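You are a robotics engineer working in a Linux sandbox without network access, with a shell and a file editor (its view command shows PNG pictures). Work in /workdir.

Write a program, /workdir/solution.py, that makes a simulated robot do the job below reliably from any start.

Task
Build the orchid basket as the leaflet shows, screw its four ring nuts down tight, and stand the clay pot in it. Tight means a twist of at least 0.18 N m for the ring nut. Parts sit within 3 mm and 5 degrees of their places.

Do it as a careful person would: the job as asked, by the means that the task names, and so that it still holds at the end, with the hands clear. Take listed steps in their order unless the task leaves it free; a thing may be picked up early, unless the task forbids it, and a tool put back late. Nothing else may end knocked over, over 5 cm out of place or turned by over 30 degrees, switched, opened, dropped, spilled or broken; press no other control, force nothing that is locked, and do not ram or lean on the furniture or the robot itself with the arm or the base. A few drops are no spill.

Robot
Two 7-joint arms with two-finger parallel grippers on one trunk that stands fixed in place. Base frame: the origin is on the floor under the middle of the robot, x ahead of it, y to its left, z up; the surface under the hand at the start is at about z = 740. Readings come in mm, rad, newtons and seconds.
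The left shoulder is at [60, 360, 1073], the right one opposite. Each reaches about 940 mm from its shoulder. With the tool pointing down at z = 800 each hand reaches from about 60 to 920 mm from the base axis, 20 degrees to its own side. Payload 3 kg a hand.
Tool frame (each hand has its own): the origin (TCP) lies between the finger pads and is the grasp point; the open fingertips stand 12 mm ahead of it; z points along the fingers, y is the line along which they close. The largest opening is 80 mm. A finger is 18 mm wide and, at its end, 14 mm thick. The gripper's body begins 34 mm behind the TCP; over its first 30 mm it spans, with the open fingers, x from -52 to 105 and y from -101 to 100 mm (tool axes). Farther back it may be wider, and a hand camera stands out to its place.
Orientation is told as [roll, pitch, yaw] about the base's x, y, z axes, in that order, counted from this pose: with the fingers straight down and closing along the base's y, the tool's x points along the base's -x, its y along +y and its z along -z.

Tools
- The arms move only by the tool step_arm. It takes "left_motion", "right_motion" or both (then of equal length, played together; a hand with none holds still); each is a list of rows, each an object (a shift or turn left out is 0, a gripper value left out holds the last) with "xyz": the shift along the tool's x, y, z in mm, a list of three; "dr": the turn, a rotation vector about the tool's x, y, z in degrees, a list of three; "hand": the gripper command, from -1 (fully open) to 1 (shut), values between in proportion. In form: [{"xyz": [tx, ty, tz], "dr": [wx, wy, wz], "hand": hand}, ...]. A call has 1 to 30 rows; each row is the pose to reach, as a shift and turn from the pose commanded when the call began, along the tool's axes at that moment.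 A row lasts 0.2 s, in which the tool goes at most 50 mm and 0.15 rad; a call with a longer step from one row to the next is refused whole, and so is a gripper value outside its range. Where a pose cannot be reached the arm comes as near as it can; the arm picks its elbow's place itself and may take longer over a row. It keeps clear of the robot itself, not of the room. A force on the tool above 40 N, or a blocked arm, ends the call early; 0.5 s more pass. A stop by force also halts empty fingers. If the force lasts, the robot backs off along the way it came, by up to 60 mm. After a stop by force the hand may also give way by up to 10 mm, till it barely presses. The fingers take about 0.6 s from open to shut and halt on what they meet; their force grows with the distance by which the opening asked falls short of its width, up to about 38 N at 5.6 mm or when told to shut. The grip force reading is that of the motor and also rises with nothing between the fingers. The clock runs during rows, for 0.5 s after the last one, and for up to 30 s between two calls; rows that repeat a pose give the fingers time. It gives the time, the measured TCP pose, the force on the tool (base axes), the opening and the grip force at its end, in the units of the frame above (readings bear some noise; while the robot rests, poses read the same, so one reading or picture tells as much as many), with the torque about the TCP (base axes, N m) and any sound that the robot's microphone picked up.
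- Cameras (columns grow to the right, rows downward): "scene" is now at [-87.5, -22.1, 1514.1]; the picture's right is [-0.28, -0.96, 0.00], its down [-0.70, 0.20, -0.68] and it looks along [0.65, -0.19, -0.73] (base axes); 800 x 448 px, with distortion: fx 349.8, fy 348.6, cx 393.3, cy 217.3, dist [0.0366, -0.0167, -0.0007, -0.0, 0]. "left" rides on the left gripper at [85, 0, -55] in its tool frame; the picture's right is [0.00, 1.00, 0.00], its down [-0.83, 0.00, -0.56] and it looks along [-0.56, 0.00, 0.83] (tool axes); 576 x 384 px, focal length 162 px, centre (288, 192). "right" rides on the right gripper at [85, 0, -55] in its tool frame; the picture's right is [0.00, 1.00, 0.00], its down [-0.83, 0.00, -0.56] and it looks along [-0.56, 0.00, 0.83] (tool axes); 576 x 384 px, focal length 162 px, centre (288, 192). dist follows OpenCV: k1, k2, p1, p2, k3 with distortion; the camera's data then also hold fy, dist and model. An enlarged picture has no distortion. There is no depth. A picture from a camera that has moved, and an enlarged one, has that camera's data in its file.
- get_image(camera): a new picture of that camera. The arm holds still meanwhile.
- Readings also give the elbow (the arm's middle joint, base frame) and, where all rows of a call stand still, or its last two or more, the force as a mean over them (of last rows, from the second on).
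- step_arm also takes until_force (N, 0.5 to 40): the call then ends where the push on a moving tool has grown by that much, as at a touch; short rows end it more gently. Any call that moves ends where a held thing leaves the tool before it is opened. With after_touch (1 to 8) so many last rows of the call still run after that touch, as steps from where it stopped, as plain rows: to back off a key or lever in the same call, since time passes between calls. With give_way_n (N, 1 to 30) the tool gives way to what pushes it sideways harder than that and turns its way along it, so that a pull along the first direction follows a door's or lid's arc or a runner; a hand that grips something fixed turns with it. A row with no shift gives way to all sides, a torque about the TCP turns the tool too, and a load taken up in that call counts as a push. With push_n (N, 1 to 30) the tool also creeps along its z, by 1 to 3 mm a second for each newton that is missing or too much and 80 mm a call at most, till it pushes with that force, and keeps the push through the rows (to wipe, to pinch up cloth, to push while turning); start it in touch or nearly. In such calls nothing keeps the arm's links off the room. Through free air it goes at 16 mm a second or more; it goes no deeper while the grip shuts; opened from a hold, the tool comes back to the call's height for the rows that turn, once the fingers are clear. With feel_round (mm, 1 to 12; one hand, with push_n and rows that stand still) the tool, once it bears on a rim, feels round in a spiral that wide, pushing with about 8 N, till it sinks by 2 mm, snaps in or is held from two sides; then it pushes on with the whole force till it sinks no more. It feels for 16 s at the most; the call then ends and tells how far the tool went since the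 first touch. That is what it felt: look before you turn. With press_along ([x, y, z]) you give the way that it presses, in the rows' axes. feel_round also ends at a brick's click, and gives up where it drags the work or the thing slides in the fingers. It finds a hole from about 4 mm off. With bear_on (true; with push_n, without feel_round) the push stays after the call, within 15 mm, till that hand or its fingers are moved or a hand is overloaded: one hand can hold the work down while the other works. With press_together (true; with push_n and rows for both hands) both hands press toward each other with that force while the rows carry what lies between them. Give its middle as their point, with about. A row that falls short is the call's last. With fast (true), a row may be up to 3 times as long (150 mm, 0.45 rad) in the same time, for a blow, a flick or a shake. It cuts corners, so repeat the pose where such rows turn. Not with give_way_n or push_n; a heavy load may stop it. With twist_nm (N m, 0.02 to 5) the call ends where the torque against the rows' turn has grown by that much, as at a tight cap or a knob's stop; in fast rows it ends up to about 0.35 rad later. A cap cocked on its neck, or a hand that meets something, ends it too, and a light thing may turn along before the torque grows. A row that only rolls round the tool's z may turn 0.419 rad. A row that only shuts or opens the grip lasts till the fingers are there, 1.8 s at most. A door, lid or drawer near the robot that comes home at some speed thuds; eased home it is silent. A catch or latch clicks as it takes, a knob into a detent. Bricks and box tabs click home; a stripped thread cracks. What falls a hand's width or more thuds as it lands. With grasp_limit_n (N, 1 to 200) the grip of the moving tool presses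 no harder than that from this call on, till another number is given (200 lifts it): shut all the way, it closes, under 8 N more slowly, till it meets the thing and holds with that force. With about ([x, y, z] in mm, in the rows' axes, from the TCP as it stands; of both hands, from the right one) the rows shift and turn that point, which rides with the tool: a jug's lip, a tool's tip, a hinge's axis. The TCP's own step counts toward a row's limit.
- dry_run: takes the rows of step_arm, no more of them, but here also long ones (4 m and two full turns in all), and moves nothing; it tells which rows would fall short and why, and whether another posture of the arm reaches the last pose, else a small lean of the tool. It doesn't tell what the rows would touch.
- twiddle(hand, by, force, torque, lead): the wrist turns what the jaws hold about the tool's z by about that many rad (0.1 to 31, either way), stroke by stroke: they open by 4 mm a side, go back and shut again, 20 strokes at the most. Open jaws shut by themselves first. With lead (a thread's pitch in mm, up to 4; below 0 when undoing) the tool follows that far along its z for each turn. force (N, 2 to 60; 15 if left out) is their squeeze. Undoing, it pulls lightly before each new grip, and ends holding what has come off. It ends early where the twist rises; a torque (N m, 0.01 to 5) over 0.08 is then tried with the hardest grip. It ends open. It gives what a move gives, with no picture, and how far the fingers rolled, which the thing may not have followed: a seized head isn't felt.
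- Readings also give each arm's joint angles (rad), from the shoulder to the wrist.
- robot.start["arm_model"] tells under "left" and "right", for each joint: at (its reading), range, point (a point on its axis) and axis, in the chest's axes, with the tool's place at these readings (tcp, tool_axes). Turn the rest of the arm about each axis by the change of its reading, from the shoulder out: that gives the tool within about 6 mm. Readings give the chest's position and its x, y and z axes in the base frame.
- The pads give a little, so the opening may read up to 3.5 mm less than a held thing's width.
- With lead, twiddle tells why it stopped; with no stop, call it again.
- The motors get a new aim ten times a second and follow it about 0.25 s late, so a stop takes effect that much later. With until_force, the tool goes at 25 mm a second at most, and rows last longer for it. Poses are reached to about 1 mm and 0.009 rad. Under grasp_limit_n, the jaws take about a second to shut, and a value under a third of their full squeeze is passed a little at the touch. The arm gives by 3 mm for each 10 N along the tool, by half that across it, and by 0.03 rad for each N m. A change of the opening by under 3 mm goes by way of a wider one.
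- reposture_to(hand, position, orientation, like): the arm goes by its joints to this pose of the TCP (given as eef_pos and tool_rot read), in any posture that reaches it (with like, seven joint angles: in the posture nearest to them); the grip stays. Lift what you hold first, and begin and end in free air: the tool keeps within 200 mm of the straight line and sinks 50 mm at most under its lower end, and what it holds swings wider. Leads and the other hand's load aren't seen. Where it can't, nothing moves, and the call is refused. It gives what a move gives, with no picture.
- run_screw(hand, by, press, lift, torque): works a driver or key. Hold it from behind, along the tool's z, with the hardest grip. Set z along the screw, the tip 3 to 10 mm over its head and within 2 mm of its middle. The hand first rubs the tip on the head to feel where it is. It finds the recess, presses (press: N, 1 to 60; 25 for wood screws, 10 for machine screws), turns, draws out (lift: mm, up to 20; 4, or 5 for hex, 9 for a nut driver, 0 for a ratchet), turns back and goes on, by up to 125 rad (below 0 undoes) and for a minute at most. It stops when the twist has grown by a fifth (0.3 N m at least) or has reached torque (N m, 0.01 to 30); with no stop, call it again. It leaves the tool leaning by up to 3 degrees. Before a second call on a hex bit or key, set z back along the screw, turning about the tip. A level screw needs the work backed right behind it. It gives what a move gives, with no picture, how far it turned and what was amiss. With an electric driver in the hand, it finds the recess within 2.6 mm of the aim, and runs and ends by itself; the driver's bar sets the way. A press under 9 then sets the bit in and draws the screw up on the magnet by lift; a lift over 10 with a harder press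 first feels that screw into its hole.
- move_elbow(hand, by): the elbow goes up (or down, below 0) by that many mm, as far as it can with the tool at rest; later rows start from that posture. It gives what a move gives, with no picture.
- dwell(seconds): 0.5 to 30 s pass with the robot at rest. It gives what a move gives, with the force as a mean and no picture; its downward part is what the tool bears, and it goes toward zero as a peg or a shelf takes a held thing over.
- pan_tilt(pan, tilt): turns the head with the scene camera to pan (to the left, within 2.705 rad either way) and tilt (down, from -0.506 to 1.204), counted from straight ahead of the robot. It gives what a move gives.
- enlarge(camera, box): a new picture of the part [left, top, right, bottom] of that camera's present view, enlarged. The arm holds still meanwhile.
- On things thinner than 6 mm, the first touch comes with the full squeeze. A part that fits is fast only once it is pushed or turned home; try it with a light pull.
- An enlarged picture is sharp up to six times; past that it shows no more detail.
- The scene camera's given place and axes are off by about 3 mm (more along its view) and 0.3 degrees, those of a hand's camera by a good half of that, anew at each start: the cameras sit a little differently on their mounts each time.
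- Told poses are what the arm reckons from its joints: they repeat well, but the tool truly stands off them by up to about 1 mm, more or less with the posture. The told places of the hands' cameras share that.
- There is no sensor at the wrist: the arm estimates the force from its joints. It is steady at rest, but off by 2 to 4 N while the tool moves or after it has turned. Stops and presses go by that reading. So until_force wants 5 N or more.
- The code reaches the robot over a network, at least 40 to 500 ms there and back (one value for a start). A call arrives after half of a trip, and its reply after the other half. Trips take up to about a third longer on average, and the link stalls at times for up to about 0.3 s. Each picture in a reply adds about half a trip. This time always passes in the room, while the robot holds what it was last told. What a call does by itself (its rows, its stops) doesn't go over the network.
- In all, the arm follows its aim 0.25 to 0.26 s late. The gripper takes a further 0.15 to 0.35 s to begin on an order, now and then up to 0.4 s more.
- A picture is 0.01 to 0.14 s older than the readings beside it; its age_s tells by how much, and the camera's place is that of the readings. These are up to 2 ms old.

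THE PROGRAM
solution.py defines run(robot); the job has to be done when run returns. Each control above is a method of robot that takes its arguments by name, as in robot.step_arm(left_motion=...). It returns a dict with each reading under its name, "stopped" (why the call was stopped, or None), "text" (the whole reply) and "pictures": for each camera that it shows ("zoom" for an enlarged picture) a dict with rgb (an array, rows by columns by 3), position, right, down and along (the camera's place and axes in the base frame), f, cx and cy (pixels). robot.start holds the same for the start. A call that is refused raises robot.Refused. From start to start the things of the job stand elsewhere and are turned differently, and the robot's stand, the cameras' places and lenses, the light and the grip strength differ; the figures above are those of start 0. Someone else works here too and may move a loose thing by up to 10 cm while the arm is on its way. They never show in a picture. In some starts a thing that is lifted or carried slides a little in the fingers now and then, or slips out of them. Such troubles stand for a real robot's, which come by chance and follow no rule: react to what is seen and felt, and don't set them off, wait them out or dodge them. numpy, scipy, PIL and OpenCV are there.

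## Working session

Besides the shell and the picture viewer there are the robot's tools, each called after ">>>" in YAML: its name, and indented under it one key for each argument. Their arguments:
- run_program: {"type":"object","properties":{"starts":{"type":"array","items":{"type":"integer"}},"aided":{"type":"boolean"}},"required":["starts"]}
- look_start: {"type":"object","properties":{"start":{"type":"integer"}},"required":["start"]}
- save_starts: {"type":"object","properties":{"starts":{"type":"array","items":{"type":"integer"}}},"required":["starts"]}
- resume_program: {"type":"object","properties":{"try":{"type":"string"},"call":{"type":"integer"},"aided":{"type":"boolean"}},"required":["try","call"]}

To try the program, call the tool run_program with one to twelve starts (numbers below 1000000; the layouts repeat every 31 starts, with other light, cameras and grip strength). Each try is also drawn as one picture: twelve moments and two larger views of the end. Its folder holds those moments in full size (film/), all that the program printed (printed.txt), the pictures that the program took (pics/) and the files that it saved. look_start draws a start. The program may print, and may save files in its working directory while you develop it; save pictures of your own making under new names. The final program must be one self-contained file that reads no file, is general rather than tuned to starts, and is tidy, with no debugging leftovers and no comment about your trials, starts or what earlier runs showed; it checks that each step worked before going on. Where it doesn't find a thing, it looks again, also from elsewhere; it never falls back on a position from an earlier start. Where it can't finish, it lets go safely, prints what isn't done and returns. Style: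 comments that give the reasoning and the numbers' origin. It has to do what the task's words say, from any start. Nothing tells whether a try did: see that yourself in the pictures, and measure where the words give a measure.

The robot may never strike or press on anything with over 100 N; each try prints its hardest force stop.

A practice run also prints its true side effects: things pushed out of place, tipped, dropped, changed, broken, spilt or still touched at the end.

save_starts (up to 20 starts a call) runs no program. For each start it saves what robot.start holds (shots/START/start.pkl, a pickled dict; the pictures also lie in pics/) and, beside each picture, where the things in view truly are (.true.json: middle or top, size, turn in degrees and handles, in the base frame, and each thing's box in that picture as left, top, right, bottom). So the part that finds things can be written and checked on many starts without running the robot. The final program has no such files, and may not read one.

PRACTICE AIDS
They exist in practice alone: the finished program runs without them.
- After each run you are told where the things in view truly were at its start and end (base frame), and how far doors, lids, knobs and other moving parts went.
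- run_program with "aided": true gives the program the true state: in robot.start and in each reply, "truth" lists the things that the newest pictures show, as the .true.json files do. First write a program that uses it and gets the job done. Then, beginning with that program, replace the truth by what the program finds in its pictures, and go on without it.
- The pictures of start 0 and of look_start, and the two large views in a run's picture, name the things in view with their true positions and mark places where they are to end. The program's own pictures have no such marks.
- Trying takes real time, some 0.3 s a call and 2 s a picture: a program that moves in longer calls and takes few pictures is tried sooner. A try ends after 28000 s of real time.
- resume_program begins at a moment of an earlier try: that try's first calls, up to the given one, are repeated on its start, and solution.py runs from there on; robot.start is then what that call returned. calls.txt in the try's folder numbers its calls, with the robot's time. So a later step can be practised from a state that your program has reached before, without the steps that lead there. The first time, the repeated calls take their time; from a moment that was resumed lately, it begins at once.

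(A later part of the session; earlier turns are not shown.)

```bash
cd /workdir/runs; grep -h " enter " 030_start1*/log.txt | cut -c1-120; grep -h "feel" 030_start1*/calls.log | head -3 | cut -c1-700
```

```text
450    enter True [0. 0. 0.] held [-0.9 -0.1 26.6] foot [ 0.9  0.2 -2.7]
477    enter True [2.5 0.7 0. ] held [-0.1  0.7 26.5] foot [ 1.4 -4.8 -3. ]
501    enter True [0. 0. 0.] held [ 1.1  0.4 25.7] foot [ 0.4  0.  -2.5]
558    enter True [0. 0. 0.] held [-1.2  0.4 26.5] foot [-0.  -0.1 -2.9]
332    enter True [0. 0. 0.] held [ 1.3  0.8 26.4] foot [ 1.6 -1.3 -2.9]
369    enter True [1.2 2.3 0. ] held [ 0.3  0.8 26.3] foot [-2.8  0.1 -2.8]
444    enter True [0. 0. 0.] held [ 1.5  0.1 26.5] foot [ 0.7  0.8 -2.9]
345    enter True [ 0. -0.  0.] held [ 0.4  0.1 26.8] foot [-3.3 -2.4 -2.8]
371    enter True [ 1.9 -1.8  0. ] held [-0.3  0.7 27. ] foot [ 5.4  0.8 -3.1]
334    enter True [ 0. -0.  0.] held [ 0.5 -1.3 26.6] foot [-0.5 -0.4 -2.6]
388    enter False [ 0.1 -2.6  0. ] held [ 1.7 -0.5 25.8] foot [ 0.1 -1.7 -2.3]
400    enter True [ 0.1 -2.6  0. ] held [ 1.4 -1.3 26.1] foot [-1.9 -0.3 -2.8]
469    enter True [ 0. -0.  0.] held [ 0.2 -1.3 26.9] foot [-0.2  0.1 -3.3]
521    enter True [ 0. -0.  0.] held [-0.8 -0.2 26.5] foot [-0.2  0.2 -2.9]
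367    enter True [-0. -0.  0.] held [-0.4  0.3 26.4] foot [ 0.3 -0.5 -2.6]
396    enter True [-0.6 -2.5  0. ] held [ 0.5 -0.5 25.6] foot [ 0.1 -2.1 -2.6]
486    enter True [-0. -0.  0.] held [ 1.1 -0.9 27. ] foot [-3.7  1.2 -3.2]
344    enter True [0. 0. 0.] held [-0.4 -0.3 26.7] foot [ 0.2 -0.6 -2.8]
376    enter True [2.6 0.3 0. ] held [ 1.3 -1.  26.4] foot [-0.8  0.7 -2.9]
457    enter True [0. 0. 0.] held [ 1.6 -1.3 26.1] foot [-0.2 -0.5 -2.5]
519    enter True [0. 0. 0.] held [ 0.7 -0.1 26.3] foot [ 0.8  0.6 -2.7]
340    enter True [ 0. -0.  0.] held [ 1.5 -1.1 26.2] foot [ 0.1  0.5 -3. ]
370    enter True [ 2.4 -0.9  0. ] held [ 2.8  0.3 26.4] foot [-0.6 -4.2 -2.8]
395    enter True [ 0. -0.  0.] held [ 1.5 -0.3 26.5] foot [ 0.7 -0.5 -2.9]
443    enter True [ 0. -0.  0.] held [ 0.8  0.  26.8] foot [ 0.4  0.3 -2.7]
344    enter True [0. 0. 0.] held [-0.4  0.7 26.8] foot [ 0.1  0.8 -3.1]
369    enter True [2.6 0.4 0. ] held [ 1.   0.7 26.9] foot [ 2.9 -4.6 -3. ]
437    enter True [0. 0. 0.] held [-1.3  1.1 25.3] foot [ 0.8 -0.  -2.6]
330    enter True [0. 0. 0.] held [ 0.6 -0.2 26. ] foot [-0.  -0.4 -2.9]
359    enter True [0.1 2.6 0. ] held [-0.2  0.3 27.1] foot [-0.9  3.1 -3.3]
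457    enter True [0. 0. 0.] held [-1.6  0.6 26.7] foot [ 0.3 -0.2 -3.2]
525    enter True [0. 0. 0.] held [ 2.1 -0.2 25.7] foot [-0.1 -0.  -2.8]
```

```bash
cd /workdir/dev; wc -l src/*.py; cat src/00_head.py; cat src/60_job.py
```

```text
    78 src/00_head.py
   279 src/10_fit.py
    53 src/15_boxes.py
   401 src/20_survey.py
   317 src/30_arm.py
   136 src/35_grasps.py
   296 src/40_plan.py
   248 src/50_hands.py
   455 src/60_job.py
  2263 total
"""Build the orchid basket: ten slats on four rods, four ring nuts, the clay pot.

The hand cameras survey the table, and every part is found by fitting the edges of
its known shape to a picture.  The basket floor is first carried to a place that
both arms reach.  Each part is then looked at again just before it is picked up,
and measured in the hand, in one picture with the rods, just before it is put on.

Lengths are in mm and angles in rad.  A pose is a 4 x 4 matrix.
"""
import copy
import functools
import itertools
import math

import cv2
import numpy as np
from scipy import ndimage
from scipy.spatial.transform import Rotation

# ---------------------------------------------------------------- the kit's sizes
TABLE = 740.0               # height of the work surface, from the task
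SLAT = np.array([80.0, 9.0, 8.0])   # half sizes of a slat, and of a floor runner
PITCH = 66.0                # rods and slat holes lie this far from the middle
FLOOR_TOP = 24.0            # runner (16) and boards (8)
ROD_TOP = 105.0             # rod tips over the table
STACK_TOP = 96.0            # runner and five layers of 16: where the nuts seat
NUT_HEIGHT, RING_AT = 42.0, 25.5    # a nut, and its ring's middle over its base
RING, WIRE, FOOT = 12.8, 2.9, 9.85  # radii of a nut's ring, its wire and its base
POT_HEIGHT, POT_RADIUS = 90.0, 50.0
# The leaflet's order, bottom to top.  Dark slats lie along the floor boards.
LAYERS = ('dark', 'pale', 'dark', 'pale', 'dark')
RODS = PITCH * np.array([[1, 1, 0], [1, -1, 0], [-1, -1, 0], [-1, 1, 0]])
UP = np.array([0.0, 0.0, 1.0])


class Trouble(Exception):
    """A step did not work; the caller looks again and has another go."""


# ---------------------------------------------------------------- poses
def pose(xyz=(0, 0, 0), turn=(0, 0, 0)):
    """The pose of a shift and a rotation vector."""
    matrix = np.eye(4)
    matrix[:3, :3] = Rotation.from_rotvec(turn).as_matrix()
    matrix[:3, 3] = xyz
    return matrix


def flat(x, y, z, yaw):
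    """The pose of something that stands upright."""
    return pose((x, y, z), (0, 0, yaw))


def apply(matrix, points):
    return np.asarray(points, float) @ matrix[:3, :3].T + matrix[:3, 3]


def inverse(matrix):
    return np.linalg.inv(matrix)


def yaw_of(matrix):
    return math.atan2(matrix[1, 0], matrix[0, 0])


def turn_of(matrix):
    return Rotation.from_matrix(matrix[:3, :3]).as_rotvec()


def wrap(angle, period=2 * math.pi):
    return (angle + period / 2) % period - period / 2


def gap(a, b):
    """The level distance between two poses."""
    return math.hypot(*(a[:2, 3] - b[:2, 3]))


# ---------------------------------------------------------------- the job
# The arm's own torque reading wanders by more than the 0.18 N m asked for, so the
# fingers are the gauge.  A ring pries pads of 18 mm apart at their grip times their
# width, 0.29 N m at 16 N, and then by 0.3 mm for each degree more.
RING_GRIP, PRIED = 16, 1.2
# By its weight the basket holds still against 0.25 N m or so.  With the hand bearing
# on the nut it holds 0.35 N m and more, so a nut that takes it along is tight too.
BEAR_DOWN = 19      # N
DRAGGED = 0.09      # a hand 2 mm off the rod only wags the basket by 0.04
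# A nut that has found its rod lets the tip in by 3.5 mm.  It then stands 5.6 mm over
# its seat, and goes down by 1 mm a turn.
ENTERED = 2.5
FREE_RUN = 10.4 * math.pi
AT_RING = TABLE + STACK_TOP + 31    # the fingertips then clear its base at either end
STROKE = -1.75      # the wrist's roll at the start of a half turn
CLEAR_OF_RING = 44  # an opening that passes round a ring of 31 mm


class Job(Hands):
    """The steps of the leaflet.  Each one checks its result, or raises Trouble."""

    def __init__(self, robot):
        super().__init__(robot)
        self.refused = robot.Refused
        self.sited = False      # whether the basket was carried to its place
        self.slats_seen = 0     # how many slats were seen in their places
        self.turned = {}        # by rod: how far its nut was turned since it was started
        self.down = set()       # rods whose nuts are nearly down
        self.tight = set()      # rods whose nuts are tight
        self.centred = False    # whether the pot was seen in its place
        self.pot_tries = 0      # how often it was set down anew
        self.upset = False      # whether a step has failed since the last survey

    def look_at_basket(self, arm, span=ON_TABLE['floor']):
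        """Measure the basket's place in a picture that also shows what the hand holds."""
        scene = self.scene
        points = apply(scene.basket, corners(ROD_TOP / 2 * UP, (85, 85, ROD_TOP / 2)))
        if arm.part:
            points = np.vstack([points, apply(arm.tool @ arm.held, SHAPES[arm.part.kind].points())])
        view = arm.look_at(points)
        view.screens += [(raised(scene.basket, FLOOR_TOP), SHAPES['pot'].boxes)] * scene.potted
        frame, quality = fit(view, basket_shape(scene.slats), scene.basket, span)
        if quality < GOOD_FIT:
            raise Trouble('the basket is not where it was')
        scene.basket = frame
        return view

    def site_basket(self):
        """Clear a place that both arms reach, and carry the floor there by a rod."""
        planner = self.planner
        planner.target, blockers = planner.basket_spot()
        for _ in range(12):
            move = next(filter(None, (planner.shift(part, self.arms, depth=depth)
                                      for depth in (0, 2) for part in blockers)), None)
            if move is None:
                break
            if self.carry_out(move) and move.grasp.opening and move.part in blockers:
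                blockers.remove(move.part)
        if planner.in_way(grown(work_room(planner.target), -5)):
            raise Trouble('the place for the basket is not clear')
        floor = Part('floor', self.scene.basket)
        others = planner.obstacles(floor)
        for move in planner.moves(floor, 'other', self.arms, others):
            move.spot = planner.target
            if planner.reaches(move.arm, move.spot @ move.grasp.hold, others) and self.carry_out(move):
                self.scene.basket, planner.target = floor.frame, None
                self.sited = True
                return
        raise Trouble('the basket floor cannot be carried')

    def calibrate(self):
        """A camera sits some mm off its told place.  That shows as twice the shift
        between two sights of the basket with the hand turned half round."""
        arm = next(arm for arm in self.arms[::-1] if arm.camera_error is None)
        x, y, _ = middle = self.scene.basket[:3, 3]
        sights = []
        for turn in (-math.pi / 2, math.pi / 2):
            self.travel(arm, [(tool_at(x, y, HOVER + 10, arm.linkage.easy_yaw(middle) + turn), ())])
            self.look_at_basket(arm, (14, 14, 9, 0, 0, 0.09))
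            sights.append(self.scene.basket)
        true = np.append(np.mean(sights, 0)[:2, 3], TABLE)
        error = (sights[1][:3, 3] - true) @ arm.tool[:3, :3]
        self.scene.basket = flat(*true, yaw_of(self.scene.basket))
        if np.linalg.norm(error) > 14 or abs(wrap(yaw_of(sights[0]) - yaw_of(sights[1]))) > 0.03:
            raise Trouble('the basket moved between two looks')
        arm.camera_error = error

    def add_slat(self):
        scene = self.scene
        layer = len(scene.slats) // 2
        arm = self.fetch(LAYERS[layer])

        def seat(side, flip):
            return scene.basket @ slat_place(layer, side) @ flat(0, 0, 0, flip) @ inverse(arm.held)

        def between_rods(side, flip):
            """From here the camera sees all four rods beside the slat."""
            tool = seat(side, flip)
            lookout = at_height(tool, HOVER + 5)
            lookout[:2, 3] = scene.basket[:2, 3]
            return lookout, between(lookout, at_height(tool, HOVER)) + between(at_height(tool, HOVER), tool)
        choices = [(side, flip) for side in (-1, 1) for flip in FLIPS if (layer, side) not in scene.slats]
        choices.sort(key=lambda choice: abs(arm.linkage.roll(seat(*choice))))
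        choice = choices[self.travel(arm, [between_rods(*choice) for choice in choices])]
        for _ in range(3):
            self.find_held(arm, self.look_at_basket(arm))
            # Slid further than this, it would bring the camera or the hand down on a rod.
            if not -28 < arm.held[0, 3] < 1 or abs(arm.held[2, 0]) > 0.06:
                raise Trouble('the slat has slid in the fingers')
            goal = seat(*choice)
            on_tips = raised(goal, ROD_TOP - 16 * (layer + 1))
            arm.move(raised(on_tips, 25))
            arm.move(raised(on_tips, 7))
            arm.settle()
            # Lower than 39 mm a finger would meet the floor; the slat drops the rest.
            arm.feel(at_height(goal, max(goal[2, 3] - 1, TABLE + 39)))
            if arm.tool[2, 3] < on_tips[2, 3] - 6 or not arm.holds():
                break
            arm.move(at_height(arm.aim, HOVER + 5))
            arm.move(between_rods(*choice)[0])
        else:
            raise Trouble('the slat does not go on the rods')
        scene.parts.remove(arm.part)
        scene.slats.append((layer, choice[0]))
        self.let_go(arm, 27)

    def travel_either(self, options):
        """Travel with the hand that is nearer to the basket, or else with the other one.
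        options gives them for an arm.  Gives the arm and the option's number."""
        near, far = sorted(self.arms, key=lambda arm: gap(arm.aim, self.scene.basket))
        try:
            return near, self.travel(near, options(near))
        except Trouble:
            return far, self.travel(far, options(far))

    def looks_into_basket(self, height):
        """Pictures from over the basket's middle, each from another side."""
        x, y, _ = self.scene.basket[:3, 3]
        for turns in ((0, math.pi), (math.pi, 0.5, -0.5), (0.4, -0.4)):
            arm, _ = self.travel_either(lambda arm: [
                (tool_at(x, y, height, yaw_of(arm.aim @ DOWN) + turn), ()) for turn in turns])
            yield self.look_at_basket(arm)

    def press_slat(self):
        """Press on the last slat's place with the shut fingers, which frees it if it sticks
        on its rods.  Gives how far over that place they came to rest."""
        place = self.scene.basket @ slat_place(*self.scene.slats[-1])
        tools = [place @ flat(0, 0, 0, flip) @ tool_at(-9, 0, SLAT[2] + 12, 0) for flip in FLIPS]
        arm, number = self.travel_either(lambda _: [from_above(tool) for tool in tools])
        arm.grip(0)
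        arm.feel(raised(tools[number], -8), 15)
        height = arm.tool[2, 3] - tools[number][2, 3]
        arm.move(at_height(arm.aim, HOVER))
        return height

    def check_slat(self):
        """See that the last slat lies right down on its rods, or else feel for it."""
        scene = self.scene
        for view in self.looks_into_basket(HOVER + 5):
            place = scene.basket @ slat_place(*scene.slats[-1])
            frame, quality = fit(view, SLAT_OVER_WOOD, place, (0.7, 0.7, 5, 0, 0.04, 0))
            if quality > GOOD_FIT and abs(frame[2, 3] - place[2, 3]) < 3:
                break
        else:
            height = self.press_slat()
            if height < -5:
                scene.slats.pop()
                raise Trouble('the slat is not on its rods')
            if height > 3:
                raise Trouble('the slat sticks on its rods')
        self.slats_seen += 1

    def rod_tip(self, rod):
        return apply(self.scene.basket, RODS[rod] + ROD_TOP * UP)

    def over_rod(self, arm, rod):
        """The hand over a rod at the start of a half turn, and the poses of that turn."""
        x, y, z = tip = self.rod_tip(rod)
        yaw = arm.linkage.easy_yaw(tip) - STROKE
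        high, low = (tool_at(x, y, z + height, yaw) for height in (60, 20))
        return high, [low] + between(low, low @ pose(turn=math.pi * UP), -math.pi)

    def enter_rod(self, arm, rod):
        """Bring the nut in the hand down over a rod's tip; False if it stays on top."""
        self.look_at_basket(arm)
        view = arm.look_at(apply(arm.tool @ arm.held, SHAPES['nut'].points()), 30)
        self.find_held(arm, view)
        if arm.held[2, 3] > RING_AT + 9 or abs(arm.held[2, 0]) > 0.06:
            raise Trouble('the nut has slid in the fingers')
        # The camera sees the nut aslant, so an error in its height is one sideways too.
        # Touching the tip with the rim of its base gives the height to 0.3 mm.
        tip, nut = self.rod_tip(rod), arm.tool @ arm.held
        on_rim = flat(*tip, yaw_of(nut)) @ pose((0, 6.5, 0)) @ inverse(arm.held)
        arm.move(raised(on_rim, 6))
        if not arm.feel(raised(on_rim, -7), 6) or not arm.holds():
            return False
        ray, error = nut[:3, 3] - view.eye, tip[2] - (arm.tool @ arm.held)[2, 3]
        arm.held[:3, 3] += ray * error / ray[2] @ nut[:3, :3] @ arm.held[:3, :3].T
        on_tip = flat(*tip, yaw_of(nut)) @ inverse(arm.held)
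        arm.move(raised(arm.aim, 4))
        arm.move(raised(on_tip, 3))
        arm.settle()
        arm.feel(raised(on_tip, -8), 6)
        if arm.holds() and on_tip[2, 3] - arm.tool[2, 3] < ENTERED:
            arm.play([{}, {}], push_n=6, feel_round=4)
            arm.aim = arm.tool
        return arm.holds() and ENTERED < on_tip[2, 3] - arm.tool[2, 3] < 6

    def add_nut(self):
        """Set a nut on a rod and give it the half turn that keeps it there."""
        scene = self.scene
        arm = self.fetch('nut')
        if arm.opening > 8:
            raise Trouble('the nut is pinched on edge')
        rods = sorted(set(range(len(RODS))) - set(scene.nuts),
                      key=lambda rod: abs(gap(pose(self.rod_tip(rod)), pose(arm.linkage.shoulder)) - 550))
        rod = rods[self.travel(arm, [self.over_rod(arm, rod) for rod in rods])]
        for _ in range(3):
            if self.enter_rod(arm, rod):
                break
            if not arm.holds():
                raise Trouble('the nut slipped out of the fingers')
            arm.move(self.over_rod(arm, rod)[0])
        else:
            raise Trouble('the nut does not go on the rod')
        arm.aim = arm.tool
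        axis = pose((arm.tool @ arm.held)[:3, 3])
        arm.play(arm.rows([axis @ flat(0, 0, 0, -angle) @ inverse(axis) @ arm.aim
                           for angle in np.linspace(0, math.pi, 24)]), push_n=5)
        arm.aim = arm.tool
        scene.parts.remove(arm.part)
        scene.nuts.append(rod)
        self.turned[rod] = 0.0
        self.let_go(arm, CLEAR_OF_RING)

    def find_nut(self, rod):
        """Look at the nut on a rod from above; gives the arm that did, and the nut's pose."""
        arm, _ = self.travel_either(lambda arm: [self.over_rod(arm, rod)])
        for turn in (0, 0.8, 0.8):
            if turn:
                arm.roll(turn)
            self.look_at_basket(arm)
            place = pose(self.rod_tip(rod) - 5 * UP)
            view = arm.look_at(apply(place, corners(20 * UP, (25, 25, 30))))
            frame, quality = fit_nut(view, place, 2, 6)
            if quality > GOOD_FIT and gap(frame, place) < 3:
                return arm, frame
        self.scene.nuts.remove(rod)
        self.down.discard(rod)
        raise Trouble('the nut is not on its rod')

    def reach_ring(self, rod):
        """Bring the open fingers down round the ring of a nut.  Gives the arm and the
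        angle of its first stroke, which is less by as much as the ring is turned already."""
        arm, nut = self.find_nut(rod)
        high, _ = self.over_rod(arm, rod)
        ahead = (yaw_of(high @ DOWN) - yaw_of(nut) + 0.3) % math.pi - 0.3
        arm.move(high @ pose(turn=ahead * UP), CLEAR_OF_RING)
        arm.settle()
        if arm.feel(at_height(arm.aim, AT_RING)):
            raise Trouble('the hand met something on its way down to the nut')
        return arm, math.pi - ahead

    def basket_turn(self, arm, rod):
        """Measure how far the basket has turned along with the nut on a rod."""
        scene = self.scene
        view = arm.look_at(apply(scene.basket, corners(STACK_TOP * UP, (85, 85, 20))))
        before, shape, axis = scene.basket, basket_shape(scene.slats), pose(RODS[rod])
        best = (before, 0)
        for turn in np.arange(22) * -0.15:
            guess = before @ axis @ flat(0, 0, 0, turn) @ inverse(axis)
            best = max(best, fit(view, shape, guess, (9, 9, 0, 0, 0, 0.09)), key=lambda r: r[1])
            if best[1] > GOOD_FIT + 0.1 or best[1] > GOOD_FIT - 0.05 and turn < -0.5:
                break
        if best[1] < GOOD_FIT - 0.1:    # from so close, many of its edges are dark on dark
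            raise Trouble('the basket is not where it was')
        scene.basket = best[0]
        return wrap(yaw_of(before) - yaw_of(scene.basket) - 2) + 2

    def run_down(self):
        """Run a nut down in half turns, as far as it is sure to go freely."""
        rod = next(rod for rod in self.scene.nuts if rod not in self.down)
        arm, angle = self.reach_ring(rod)
        back = 0
        while self.turned[rod] < FREE_RUN - 0.5:
            angle = min(angle, FREE_RUN - self.turned[rod])
            self.turned[rod] += angle
            arm.ratchet(CLEAR_OF_RING, back, angle)
            if not 3 < arm.opening < 10:
                raise Trouble('the fingers did not close on the ring')
            if self.basket_turn(arm, rod) > DRAGGED:
                break
            back = angle = math.pi
        self.down.add(rod)
        self.let_go(arm, CLEAR_OF_RING)

    def turn_home(self, arm, rod, angle):
        """One stroke in small steps, bearing down on the nut.  True once the nut pries
        the fingers apart or takes the basket along."""
        arm.grip(0, RING_GRIP)
        if not 3 < arm.opening < 10:
            raise Trouble('the fingers did not close on the ring')
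        pried = min(arm.opening, 6) + PRIED
        count, dragged = math.ceil(angle / 0.2), 0.0
        for steps_left in range(count)[::-1]:
            arm.bear_down(BEAR_DOWN)
            arm.roll(angle / count)
            self.turned[rod] += angle / count
            if arm.opening > pried + 5:     # more than one step can pry them
                raise Trouble('the fingers lost the ring')
            if steps_left % 2 == 0 and arm.opening < pried:
                dragged += self.basket_turn(arm, rod)
            if arm.opening >= pried or dragged > DRAGGED:
                return True
        return False

    def tighten(self):
        """Screw a nut tight.  Going crosswise, the basket's slips cancel in part."""
        rod = next(rod for rod in (0, 2, 1, 3) if rod not in self.tight)
        arm, angle = self.reach_ring(rod)
        for _ in range(14):
            tight = self.turn_home(arm, rod, angle)
            arm.strain([at_height(arm.aim, arm.tool[2, 3])])
            arm.grip(CLEAR_OF_RING)
            if tight:
                break
            arm.move(at_height(arm.aim, AT_RING))
            arm.roll(-math.pi)
            angle = math.pi
        else:
            raise Trouble('the nut does not come tight')
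        arm.move(at_height(arm.aim, HOVER + 15), 80)
        self.basket_turn(arm, rod)
        if self.turned[rod] < FREE_RUN - 2 * math.pi:
            raise Trouble('the nut binds above its seat')
        self.tight.add(rod)

    def pot_seats(self, hold):
        """The tool's poses with the pot in its place and the fingers over a pale side,
        which is the lower one."""
        around = math.atan2(hold[1, 3], hold[0, 3])
        return [self.scene.basket @ flat(0, 0, FLOOR_TOP, side * math.pi / 2 - around) @ hold
                for side in (-1, 1)]

    def seat_pot(self, arm):
        scene = self.scene
        rise = STACK_TOP + NUT_HEIGHT + 20 - FLOOR_TOP      # the foot then clears the nuts
        side = self.travel(arm, [from_above(seat, seat[2, 3] + rise)
                                 for seat in self.pot_seats(inverse(arm.held))])
        self.find_held(arm, self.look_at_basket(arm))
        seat = self.pot_seats(inverse(arm.held))[side]
        arm.move(raised(seat, rise - 10))
        arm.settle()
        arm.feel(raised(seat, -3))
        if arm.holds() and arm.tool[2, 3] > seat[2, 3] + 5:
            raise Trouble('the pot did not come down on the floor')
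        scene.parts.remove(arm.part)
        scene.potted = True
        self.let_go(arm, 24)

    def add_pot(self):
        self.seat_pot(self.fetch('pot'))

    def centre_pot(self):
        """See that the pot stands in the middle, to 2 mm as the fit is good to 1 mm.  If it
        does not, take it up and set it down anew."""
        scene = self.scene
        for view in self.looks_into_basket(HOVER + 70):
            view.screens.pop()
            place = raised(scene.basket, FLOOR_TOP)
            frame, quality = fit(view, SHAPES['pot'], place, (12, 12, 0, 0, 0, 0))
            if quality > GOOD_FIT:
                break
        else:
            scene.potted = False
            raise Trouble('the pot is not in the basket')
        self.centred = gap(frame, place) < 2
        if self.centred:
            return
        self.pot_tries += 1
        choices = [(grasp, pose((frame - place)[:3, 3]) @ seat)
                   for grasp in (pot_grasp(0, flip) for flip in FLIPS) for seat in self.pot_seats(grasp.hold)]
        arm, number = self.travel_either(lambda _: [from_above(tool, HOVER + 20) for _, tool in choices])
        grasp, tool = choices[number]
        arm.move(raised(tool, 30), grasp.opening)
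        arm.settle()
        if arm.feel(tool):
            raise Trouble('the hand met something on its way down to the pot')
        self.take(Move(arm, Part('pot', tool @ inverse(grasp.hold)), grasp))
        scene.potted = False
        scene.parts.append(arm.part)
        self.seat_pot(arm)

    def recover(self):
        """After a failed step nothing is taken for granted."""
        self.free_hands()
        before = self.scene.basket
        self.survey()
        if self.sited and not self.scene.slats and gap(before, self.scene.basket) > 30:
            self.sited = False
        self.upset = False

    def next_step(self):
        scene = self.scene
        if self.upset:
            return self.recover
        if scene.basket is None:
            return self.survey
        if not self.sited:
            return self.site_basket
        if any(arm.camera_error is None for arm in self.arms):
            return self.calibrate
        if self.slats_seen < len(scene.slats):
            return self.check_slat
        if len(scene.slats) < 2 * len(LAYERS):
            return self.add_slat
        if len(self.down) < len(scene.nuts):
            return self.run_down
        if len(scene.nuts) < len(RODS):
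            return self.add_nut
        if len(self.tight) < len(RODS):
            return self.tighten
        if not scene.potted:
            return self.add_pot
        return None if self.centred or self.pot_tries > 4 else self.centre_pot

    def work(self):
        """Go on while there is progress: a failure uses up what four good steps earn."""
        patience = 6
        while patience > 0 and self.next_step():
            try:
                self.next_step()()
                patience = min(patience + 0.25, 6)
            except (Trouble, self.refused) as trouble:
                print('Trying again:', trouble)
                patience -= 1
                self.upset = True
        self.finish()

    def finish(self):
        """Let go, take the hands clear, and tell what is not done."""
        for step in (self.free_hands, self.unload, *(functools.partial(self.park, arm) for arm in self.arms)):
            try:
                step()
            except (Trouble, self.refused) as trouble:
                print('While clearing away:', trouble)
        missing = {'slats to put on': 2 * len(LAYERS) - self.slats_seen,
                   'nuts to screw tight': len(RODS) - len(self.tight),
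                   'pot to stand in the middle': 1 - self.centred}
        undone = [f'{count} {what}' for what, count in missing.items() if count]
        print('Not done: ' + ', '.join(undone) if undone else 'The basket is built.')


def run(robot):
    Job(robot).work()
```

```bash
cd /workdir/dev; cat src/50_hands.py
```

```text
# ---------------------------------------------------------------- handling parts
# How far a part is searched for round the place where it was last seen, along and
# about its own axes: on the table, in the hand, and if it has slid in the hand.
ON_TABLE = {'dark': (14, 9, 0, 0, 0, 0.09), 'pale': (14, 9, 0, 0, 0, 0.09),
            'nut': (7, 7, 0, 0, 0, 0.25), 'pot': (14, 14, 0, 0, 0, 0), 'floor': (12, 12, 0, 0, 0, 0.09)}
IN_HAND = {'dark': (12, 1.5, 4, 0.01, 0.12, 0.015), 'pale': (12, 1.5, 4, 0.01, 0.12, 0.015),
           'nut': (4, 1.5, 4, 0, 0, 0.02), 'pot': (6, 6, 4, 0.12, 0.12, 0)}
SLID = {'dark': (36, 1.5, 5, 0.01, 0.14, 0.015), 'pale': (36, 1.5, 5, 0.01, 0.14, 0.015),
        'nut': (6, 1.5, 5, 0, 0.16, 0.02), 'pot': (12, 12, 5, 0.2, 0.14, 0)}


class Hands:
    """The two arms at work: to survey the table, and to take, set down and fetch parts."""

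    def __init__(self, robot):
        self.arms = [Arm(robot, side) for side in ('right', 'left')]
        self.scene = Scene()
        self.planner = Planner(self.scene, self.arms)
        self.surveys = 0
        self.handled = False    # whether anything was touched yet, and so may have fallen

    def go(self, arm, options):
        """Travel to the first of some (goal, poses that must be possible from there)
        to which there is a clear path, and give its number."""
        for number, (goal, then) in enumerate(options):
            route = self.planner.route(arm, goal, then)
            if route is None:
                continue
            for posture, leg in route:
                if posture is not None:
                    arm.reposture(posture)
                arm.run(leg, None if arm.part else 80)
                if arm.part and not arm.holds():
                    raise Trouble(f'the {arm.part.kind} part slipped out of the fingers')
            return number
        raise Trouble(f'the {arm.side} arm has no clear path')

    def park(self, arm):
        place = PARKED[arm.side]
        if np.linalg.norm((arm.aim - place)[:3, 3]) > 5:
            self.go(arm, [(place @ pose(turn=turn * UP), ()) for turn in (0, -0.8, 0.8, -1.6, 1.6)])

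    def travel(self, arm, options):
        """As go, once the other arm is out of the way."""
        for other in self.arms:
            if other is not arm:
                self.park(other)
        return self.go(arm, options)

    def survey(self):
        """Look over the table from about 380 mm up, near and far with each hand.  If a
        part is not seen, it may be hidden or in a glare: look from other places too."""
        views = []
        for _ in range(3):
            dx, dy = ((0, 0), (-45, 70), (30, -45), (-20, -30), (10, 40))[self.surveys % 5]
            self.surveys += 1
            for arm, y in zip(self.arms, (-260, 130)):
                for x, z, pitch in ((545, 1072, 0.3), (725, 1095, 0)):
                    self.travel(arm, [(pose((x + dx - back, y + dy, z), (0, pitch, 0)) @ DOWN, ())
                                      for back in (0, 50, 100)])
                    views.append(arm.picture([132, 27, 444, 235]))
            self.scene.survey(views, self.handled)
            if self.scene.complete():
                return
        if self.scene.basket is None:
            raise Trouble('the basket floor is not to be seen')

    def find_again(self, view, part):
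        """Fit a part on the table anew; False if it is not where it was."""
        if part.kind == 'nut':
            frame, quality = fit_nut(view, part.frame, 9)
        else:
            frame, quality = fit(view, SHAPES[part.kind], part.frame, ON_TABLE[part.sort()])
        # A slat's long edges fit even if it has slid along; its holes don't.
        if quality < GOOD_FIT or part.kind in LAYERS and not Sighting(view).holes_up(frame):
            return False
        part.frame = frame
        return True

    def look_round(self, arm, part):
        """Measure a part and its neighbours from close by: things may have been moved."""
        view = arm.look_at(apply(part.frame, corners((0, 0, 10), (95, 95, 15))))
        if part.kind != 'floor':
            view = self.scene.screened(view)
        if not self.find_again(view, part):
            raise Trouble(f'the {part.kind} part is not where it was')
        for other in self.scene.parts:
            if other is not part and other.in_sight(view) > 0.6:
                self.find_again(view, other)

    def find_held(self, arm, view):
        """Measure how the part sits in the fingers, where it may have slid."""
        bare = copy.copy(view)
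        bare.screens = view.screens[:1]
        kind = arm.part.kind
        shape = SLAT_OVER_WOOD if arm.part.is_slat() else SHAPES[kind]
        frame, quality = fit(bare, shape, arm.tool @ arm.held, IN_HAND[kind])
        if quality < GOOD_FIT + 0.1:    # it slides down, and turns about the line of the grip
            guesses = [arm.tool @ pose((0, 0, down), (0, tilt, 0)) @ arm.held
                       for down in (0, 8, 16) for tilt in (0, -0.24, 0.24)]
            wider = max((fit(bare, shape, guess, SLID[kind]) for guess in guesses), key=lambda r: r[1])
            if wider[1] > quality + 0.08:
                frame, quality = wider
        if quality < GOOD_FIT:
            raise Trouble(f'the {kind} part is not seen in the hand')
        arm.held = inverse(arm.tool) @ frame

    def reach(self, move):
        """Bring the fingers down to a move's part.  False if a close look shows that the
        move has to be planned anew."""
        arm, part, planned = move.arm, move.part, move.tool()
        hover, then = from_above(planned)
        if move.is_drag():
            then += between(planned, move.spot @ move.grasp.tool)
        self.travel(arm, [(hover, then)])
        before = part.frame
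        self.look_round(arm, part)
        if move.is_drag():
            move.spot = move.spot @ inverse(before) @ part.frame
        if np.linalg.norm(turn_of(inverse(planned) @ move.tool())) > 0.2 \
                or clearance(move.solids(), self.planner.obstacles(part)) < -0.5:
            return False
        arm.move(at_height(move.tool(), HOVER - 15), move.grasp.opening)
        arm.settle()
        self.handled = True
        goal = raised(move.tool(), 0 if move.grasp.opening else 6)
        if arm.feel(goal) and arm.tool[2, 3] > goal[2, 3] + 2:
            raise Trouble(f'the hand met something on its way down to the {part.kind} part')
        return True

    def take(self, move):
        arm = move.arm
        arm.grip(0)
        arm.part, arm.held = move.part, inverse(move.grasp.hold)
        if not arm.holds():
            arm.part = None
            raise Trouble(f'the fingers did not close on the {move.part.kind} part')
        arm.move(at_height(arm.aim, HOVER))
        if not arm.holds():
            raise Trouble(f'the {move.part.kind} part slipped out of the fingers')

    def let_go(self, arm, opening):
        """Open the fingers no wider than there is room for, and rise."""
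        arm.grip(opening)
        arm.part = None
        arm.move(at_height(arm.aim, max(HOVER, arm.aim[2, 3] + 45)))

    def set_down(self, arm, spot, opening):
        tool = spot @ inverse(arm.held)
        self.travel(arm, [from_above(tool)])
        arm.feel(raised(tool, -13))
        if not arm.holds() or arm.tool[2, 3] > tool[2, 3] + 10:
            # Something lies there, or else the part hangs lower than it was thought to.
            self.scene.parts.append(Part(arm.part.kind, spot))
            arm.held = inverse(tool) @ raised(spot, -10)
            raise Trouble(f'the {arm.part.kind} part did not come down on the table')
        arm.part.frame = spot
        self.let_go(arm, opening)

    def press_along(self, move, steps):
        """Touch a part with the shut fingertips, and go on from there by these shifts."""
        arm = move.arm
        if not arm.feel(raised(move.tool(), -6)):
            raise Trouble(f'the fingertips did not meet the {move.part.kind} part')
        arm.aim = arm.tool
        arm.strain([pose(step) @ arm.aim for step in steps])
        arm.move(at_height(arm.aim, HOVER))

    def draw(self, move):
        """Draw a part along.  The arm yields by 3 to 5 mm to the 8 N that this takes."""
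        pull = (move.spot - move.part.frame)[:3, 3]
        self.press_along(move, np.linspace(0 * pull, pull, math.ceil(np.linalg.norm(pull) / 7) + 1) - 3 * UP)
        move.part.frame = move.spot

    def roll_over(self, move):
        """Follow a slat's upper edge, 1.5 mm lower, on its arc past the point of balance."""
        way = move.grasp.across * move.part.frame[:3, 1]
        arc = [18.3 * (way * math.sin(angle) + UP * math.cos(angle)) for angle in np.linspace(-0.2, 0.8, 9)]
        self.press_along(move, [at - arc[0] - 1.5 * UP for at in arc] + [30 * way - 4 * UP])

    def stand_up(self, arm):
        """Swing a fallen nut nearly upright, set the edge of its base down, and let go."""
        tilt = math.pi / 2 + SLUMP - SWING_FROM - SWING_TO
        tipped = pose((0, -FOOT, 0)) @ pose(turn=(tilt, 0, 0)) @ pose((0, FOOT, 0))
        arm.part.kind, arm.held = 'nut', arm.held @ LYING @ inverse(tipped)
        self.put_away(arm)

    def carry_out(self, move):
        """Do a move; False if it has to be planned anew."""
        if not self.reach(move):
            return False
        if move.is_drag():
            self.draw(move)
        elif not move.grasp.opening:
            self.roll_over(move)
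        else:
            self.take(move)
            if move.spot is not None:
                self.set_down(move.arm, move.spot, move.grasp.opening)
        return True

    def get_at(self, kind, arms):
        """Shift what has to be shifted till one of arms can do a direct move; gives that arm."""
        for _ in range(10):
            move = self.planner.next_move(kind, arms)
            if move is None:
                break
            if self.carry_out(move) and move.spot is None:
                return move.arm
        raise Trouble(f'no {kind} part is to be had')

    def fetch(self, kind):
        """Get a part into the hand of an arm that can work at the basket; gives that arm.
        Fallen parts are righted last, when there is the most room."""
        if not self.scene.loose(kind) and self.scene.loose(FALLEN + kind):
            arm = self.get_at(FALLEN + kind, self.arms)
            if arm.part:
                self.stand_up(arm)
            self.survey()
        arms = [arm for arm in self.arms
                if 440 < gap(self.scene.basket, pose(arm.linkage.shoulder)) < 715] or self.arms
        return self.get_at(kind, arms)

    def put_away(self, arm):
        """Set down what an arm holds on a free spot, or else where it came from."""
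        grasp = copy.copy(grasps_for(arm.part.kind)['other'][0])
        grasp.hold, grasp.opening = inverse(arm.held), round(arm.opening) + 12
        spot = self.planner.free_spot(Move(arm, arm.part, grasp), self.arms)
        self.set_down(arm, arm.part.frame if spot is None else spot, grasp.opening)

    def free_hands(self):
        """Set down whatever is held, and raise the hands."""
        for arm in self.arms:
            if arm.holds():
                arm.move(at_height(arm.aim, max(HOVER, arm.aim[2, 3])))
                self.put_away(arm)
            elif arm.tool[2, 3] < HOVER - 5:
                self.let_go(arm, min(max(arm.opening + 9, 20), 80))
            arm.part = None

    def unload(self):
        """The last resort: lower what is still held till it rests, and let it go there."""
        for arm in self.arms:
            if arm.holds():
                arm.feel(raised(arm.aim, TABLE + RESTING[arm.part.kind] - (arm.aim @ arm.held)[2, 3]))
                self.let_go(arm, arm.opening + 10)
```

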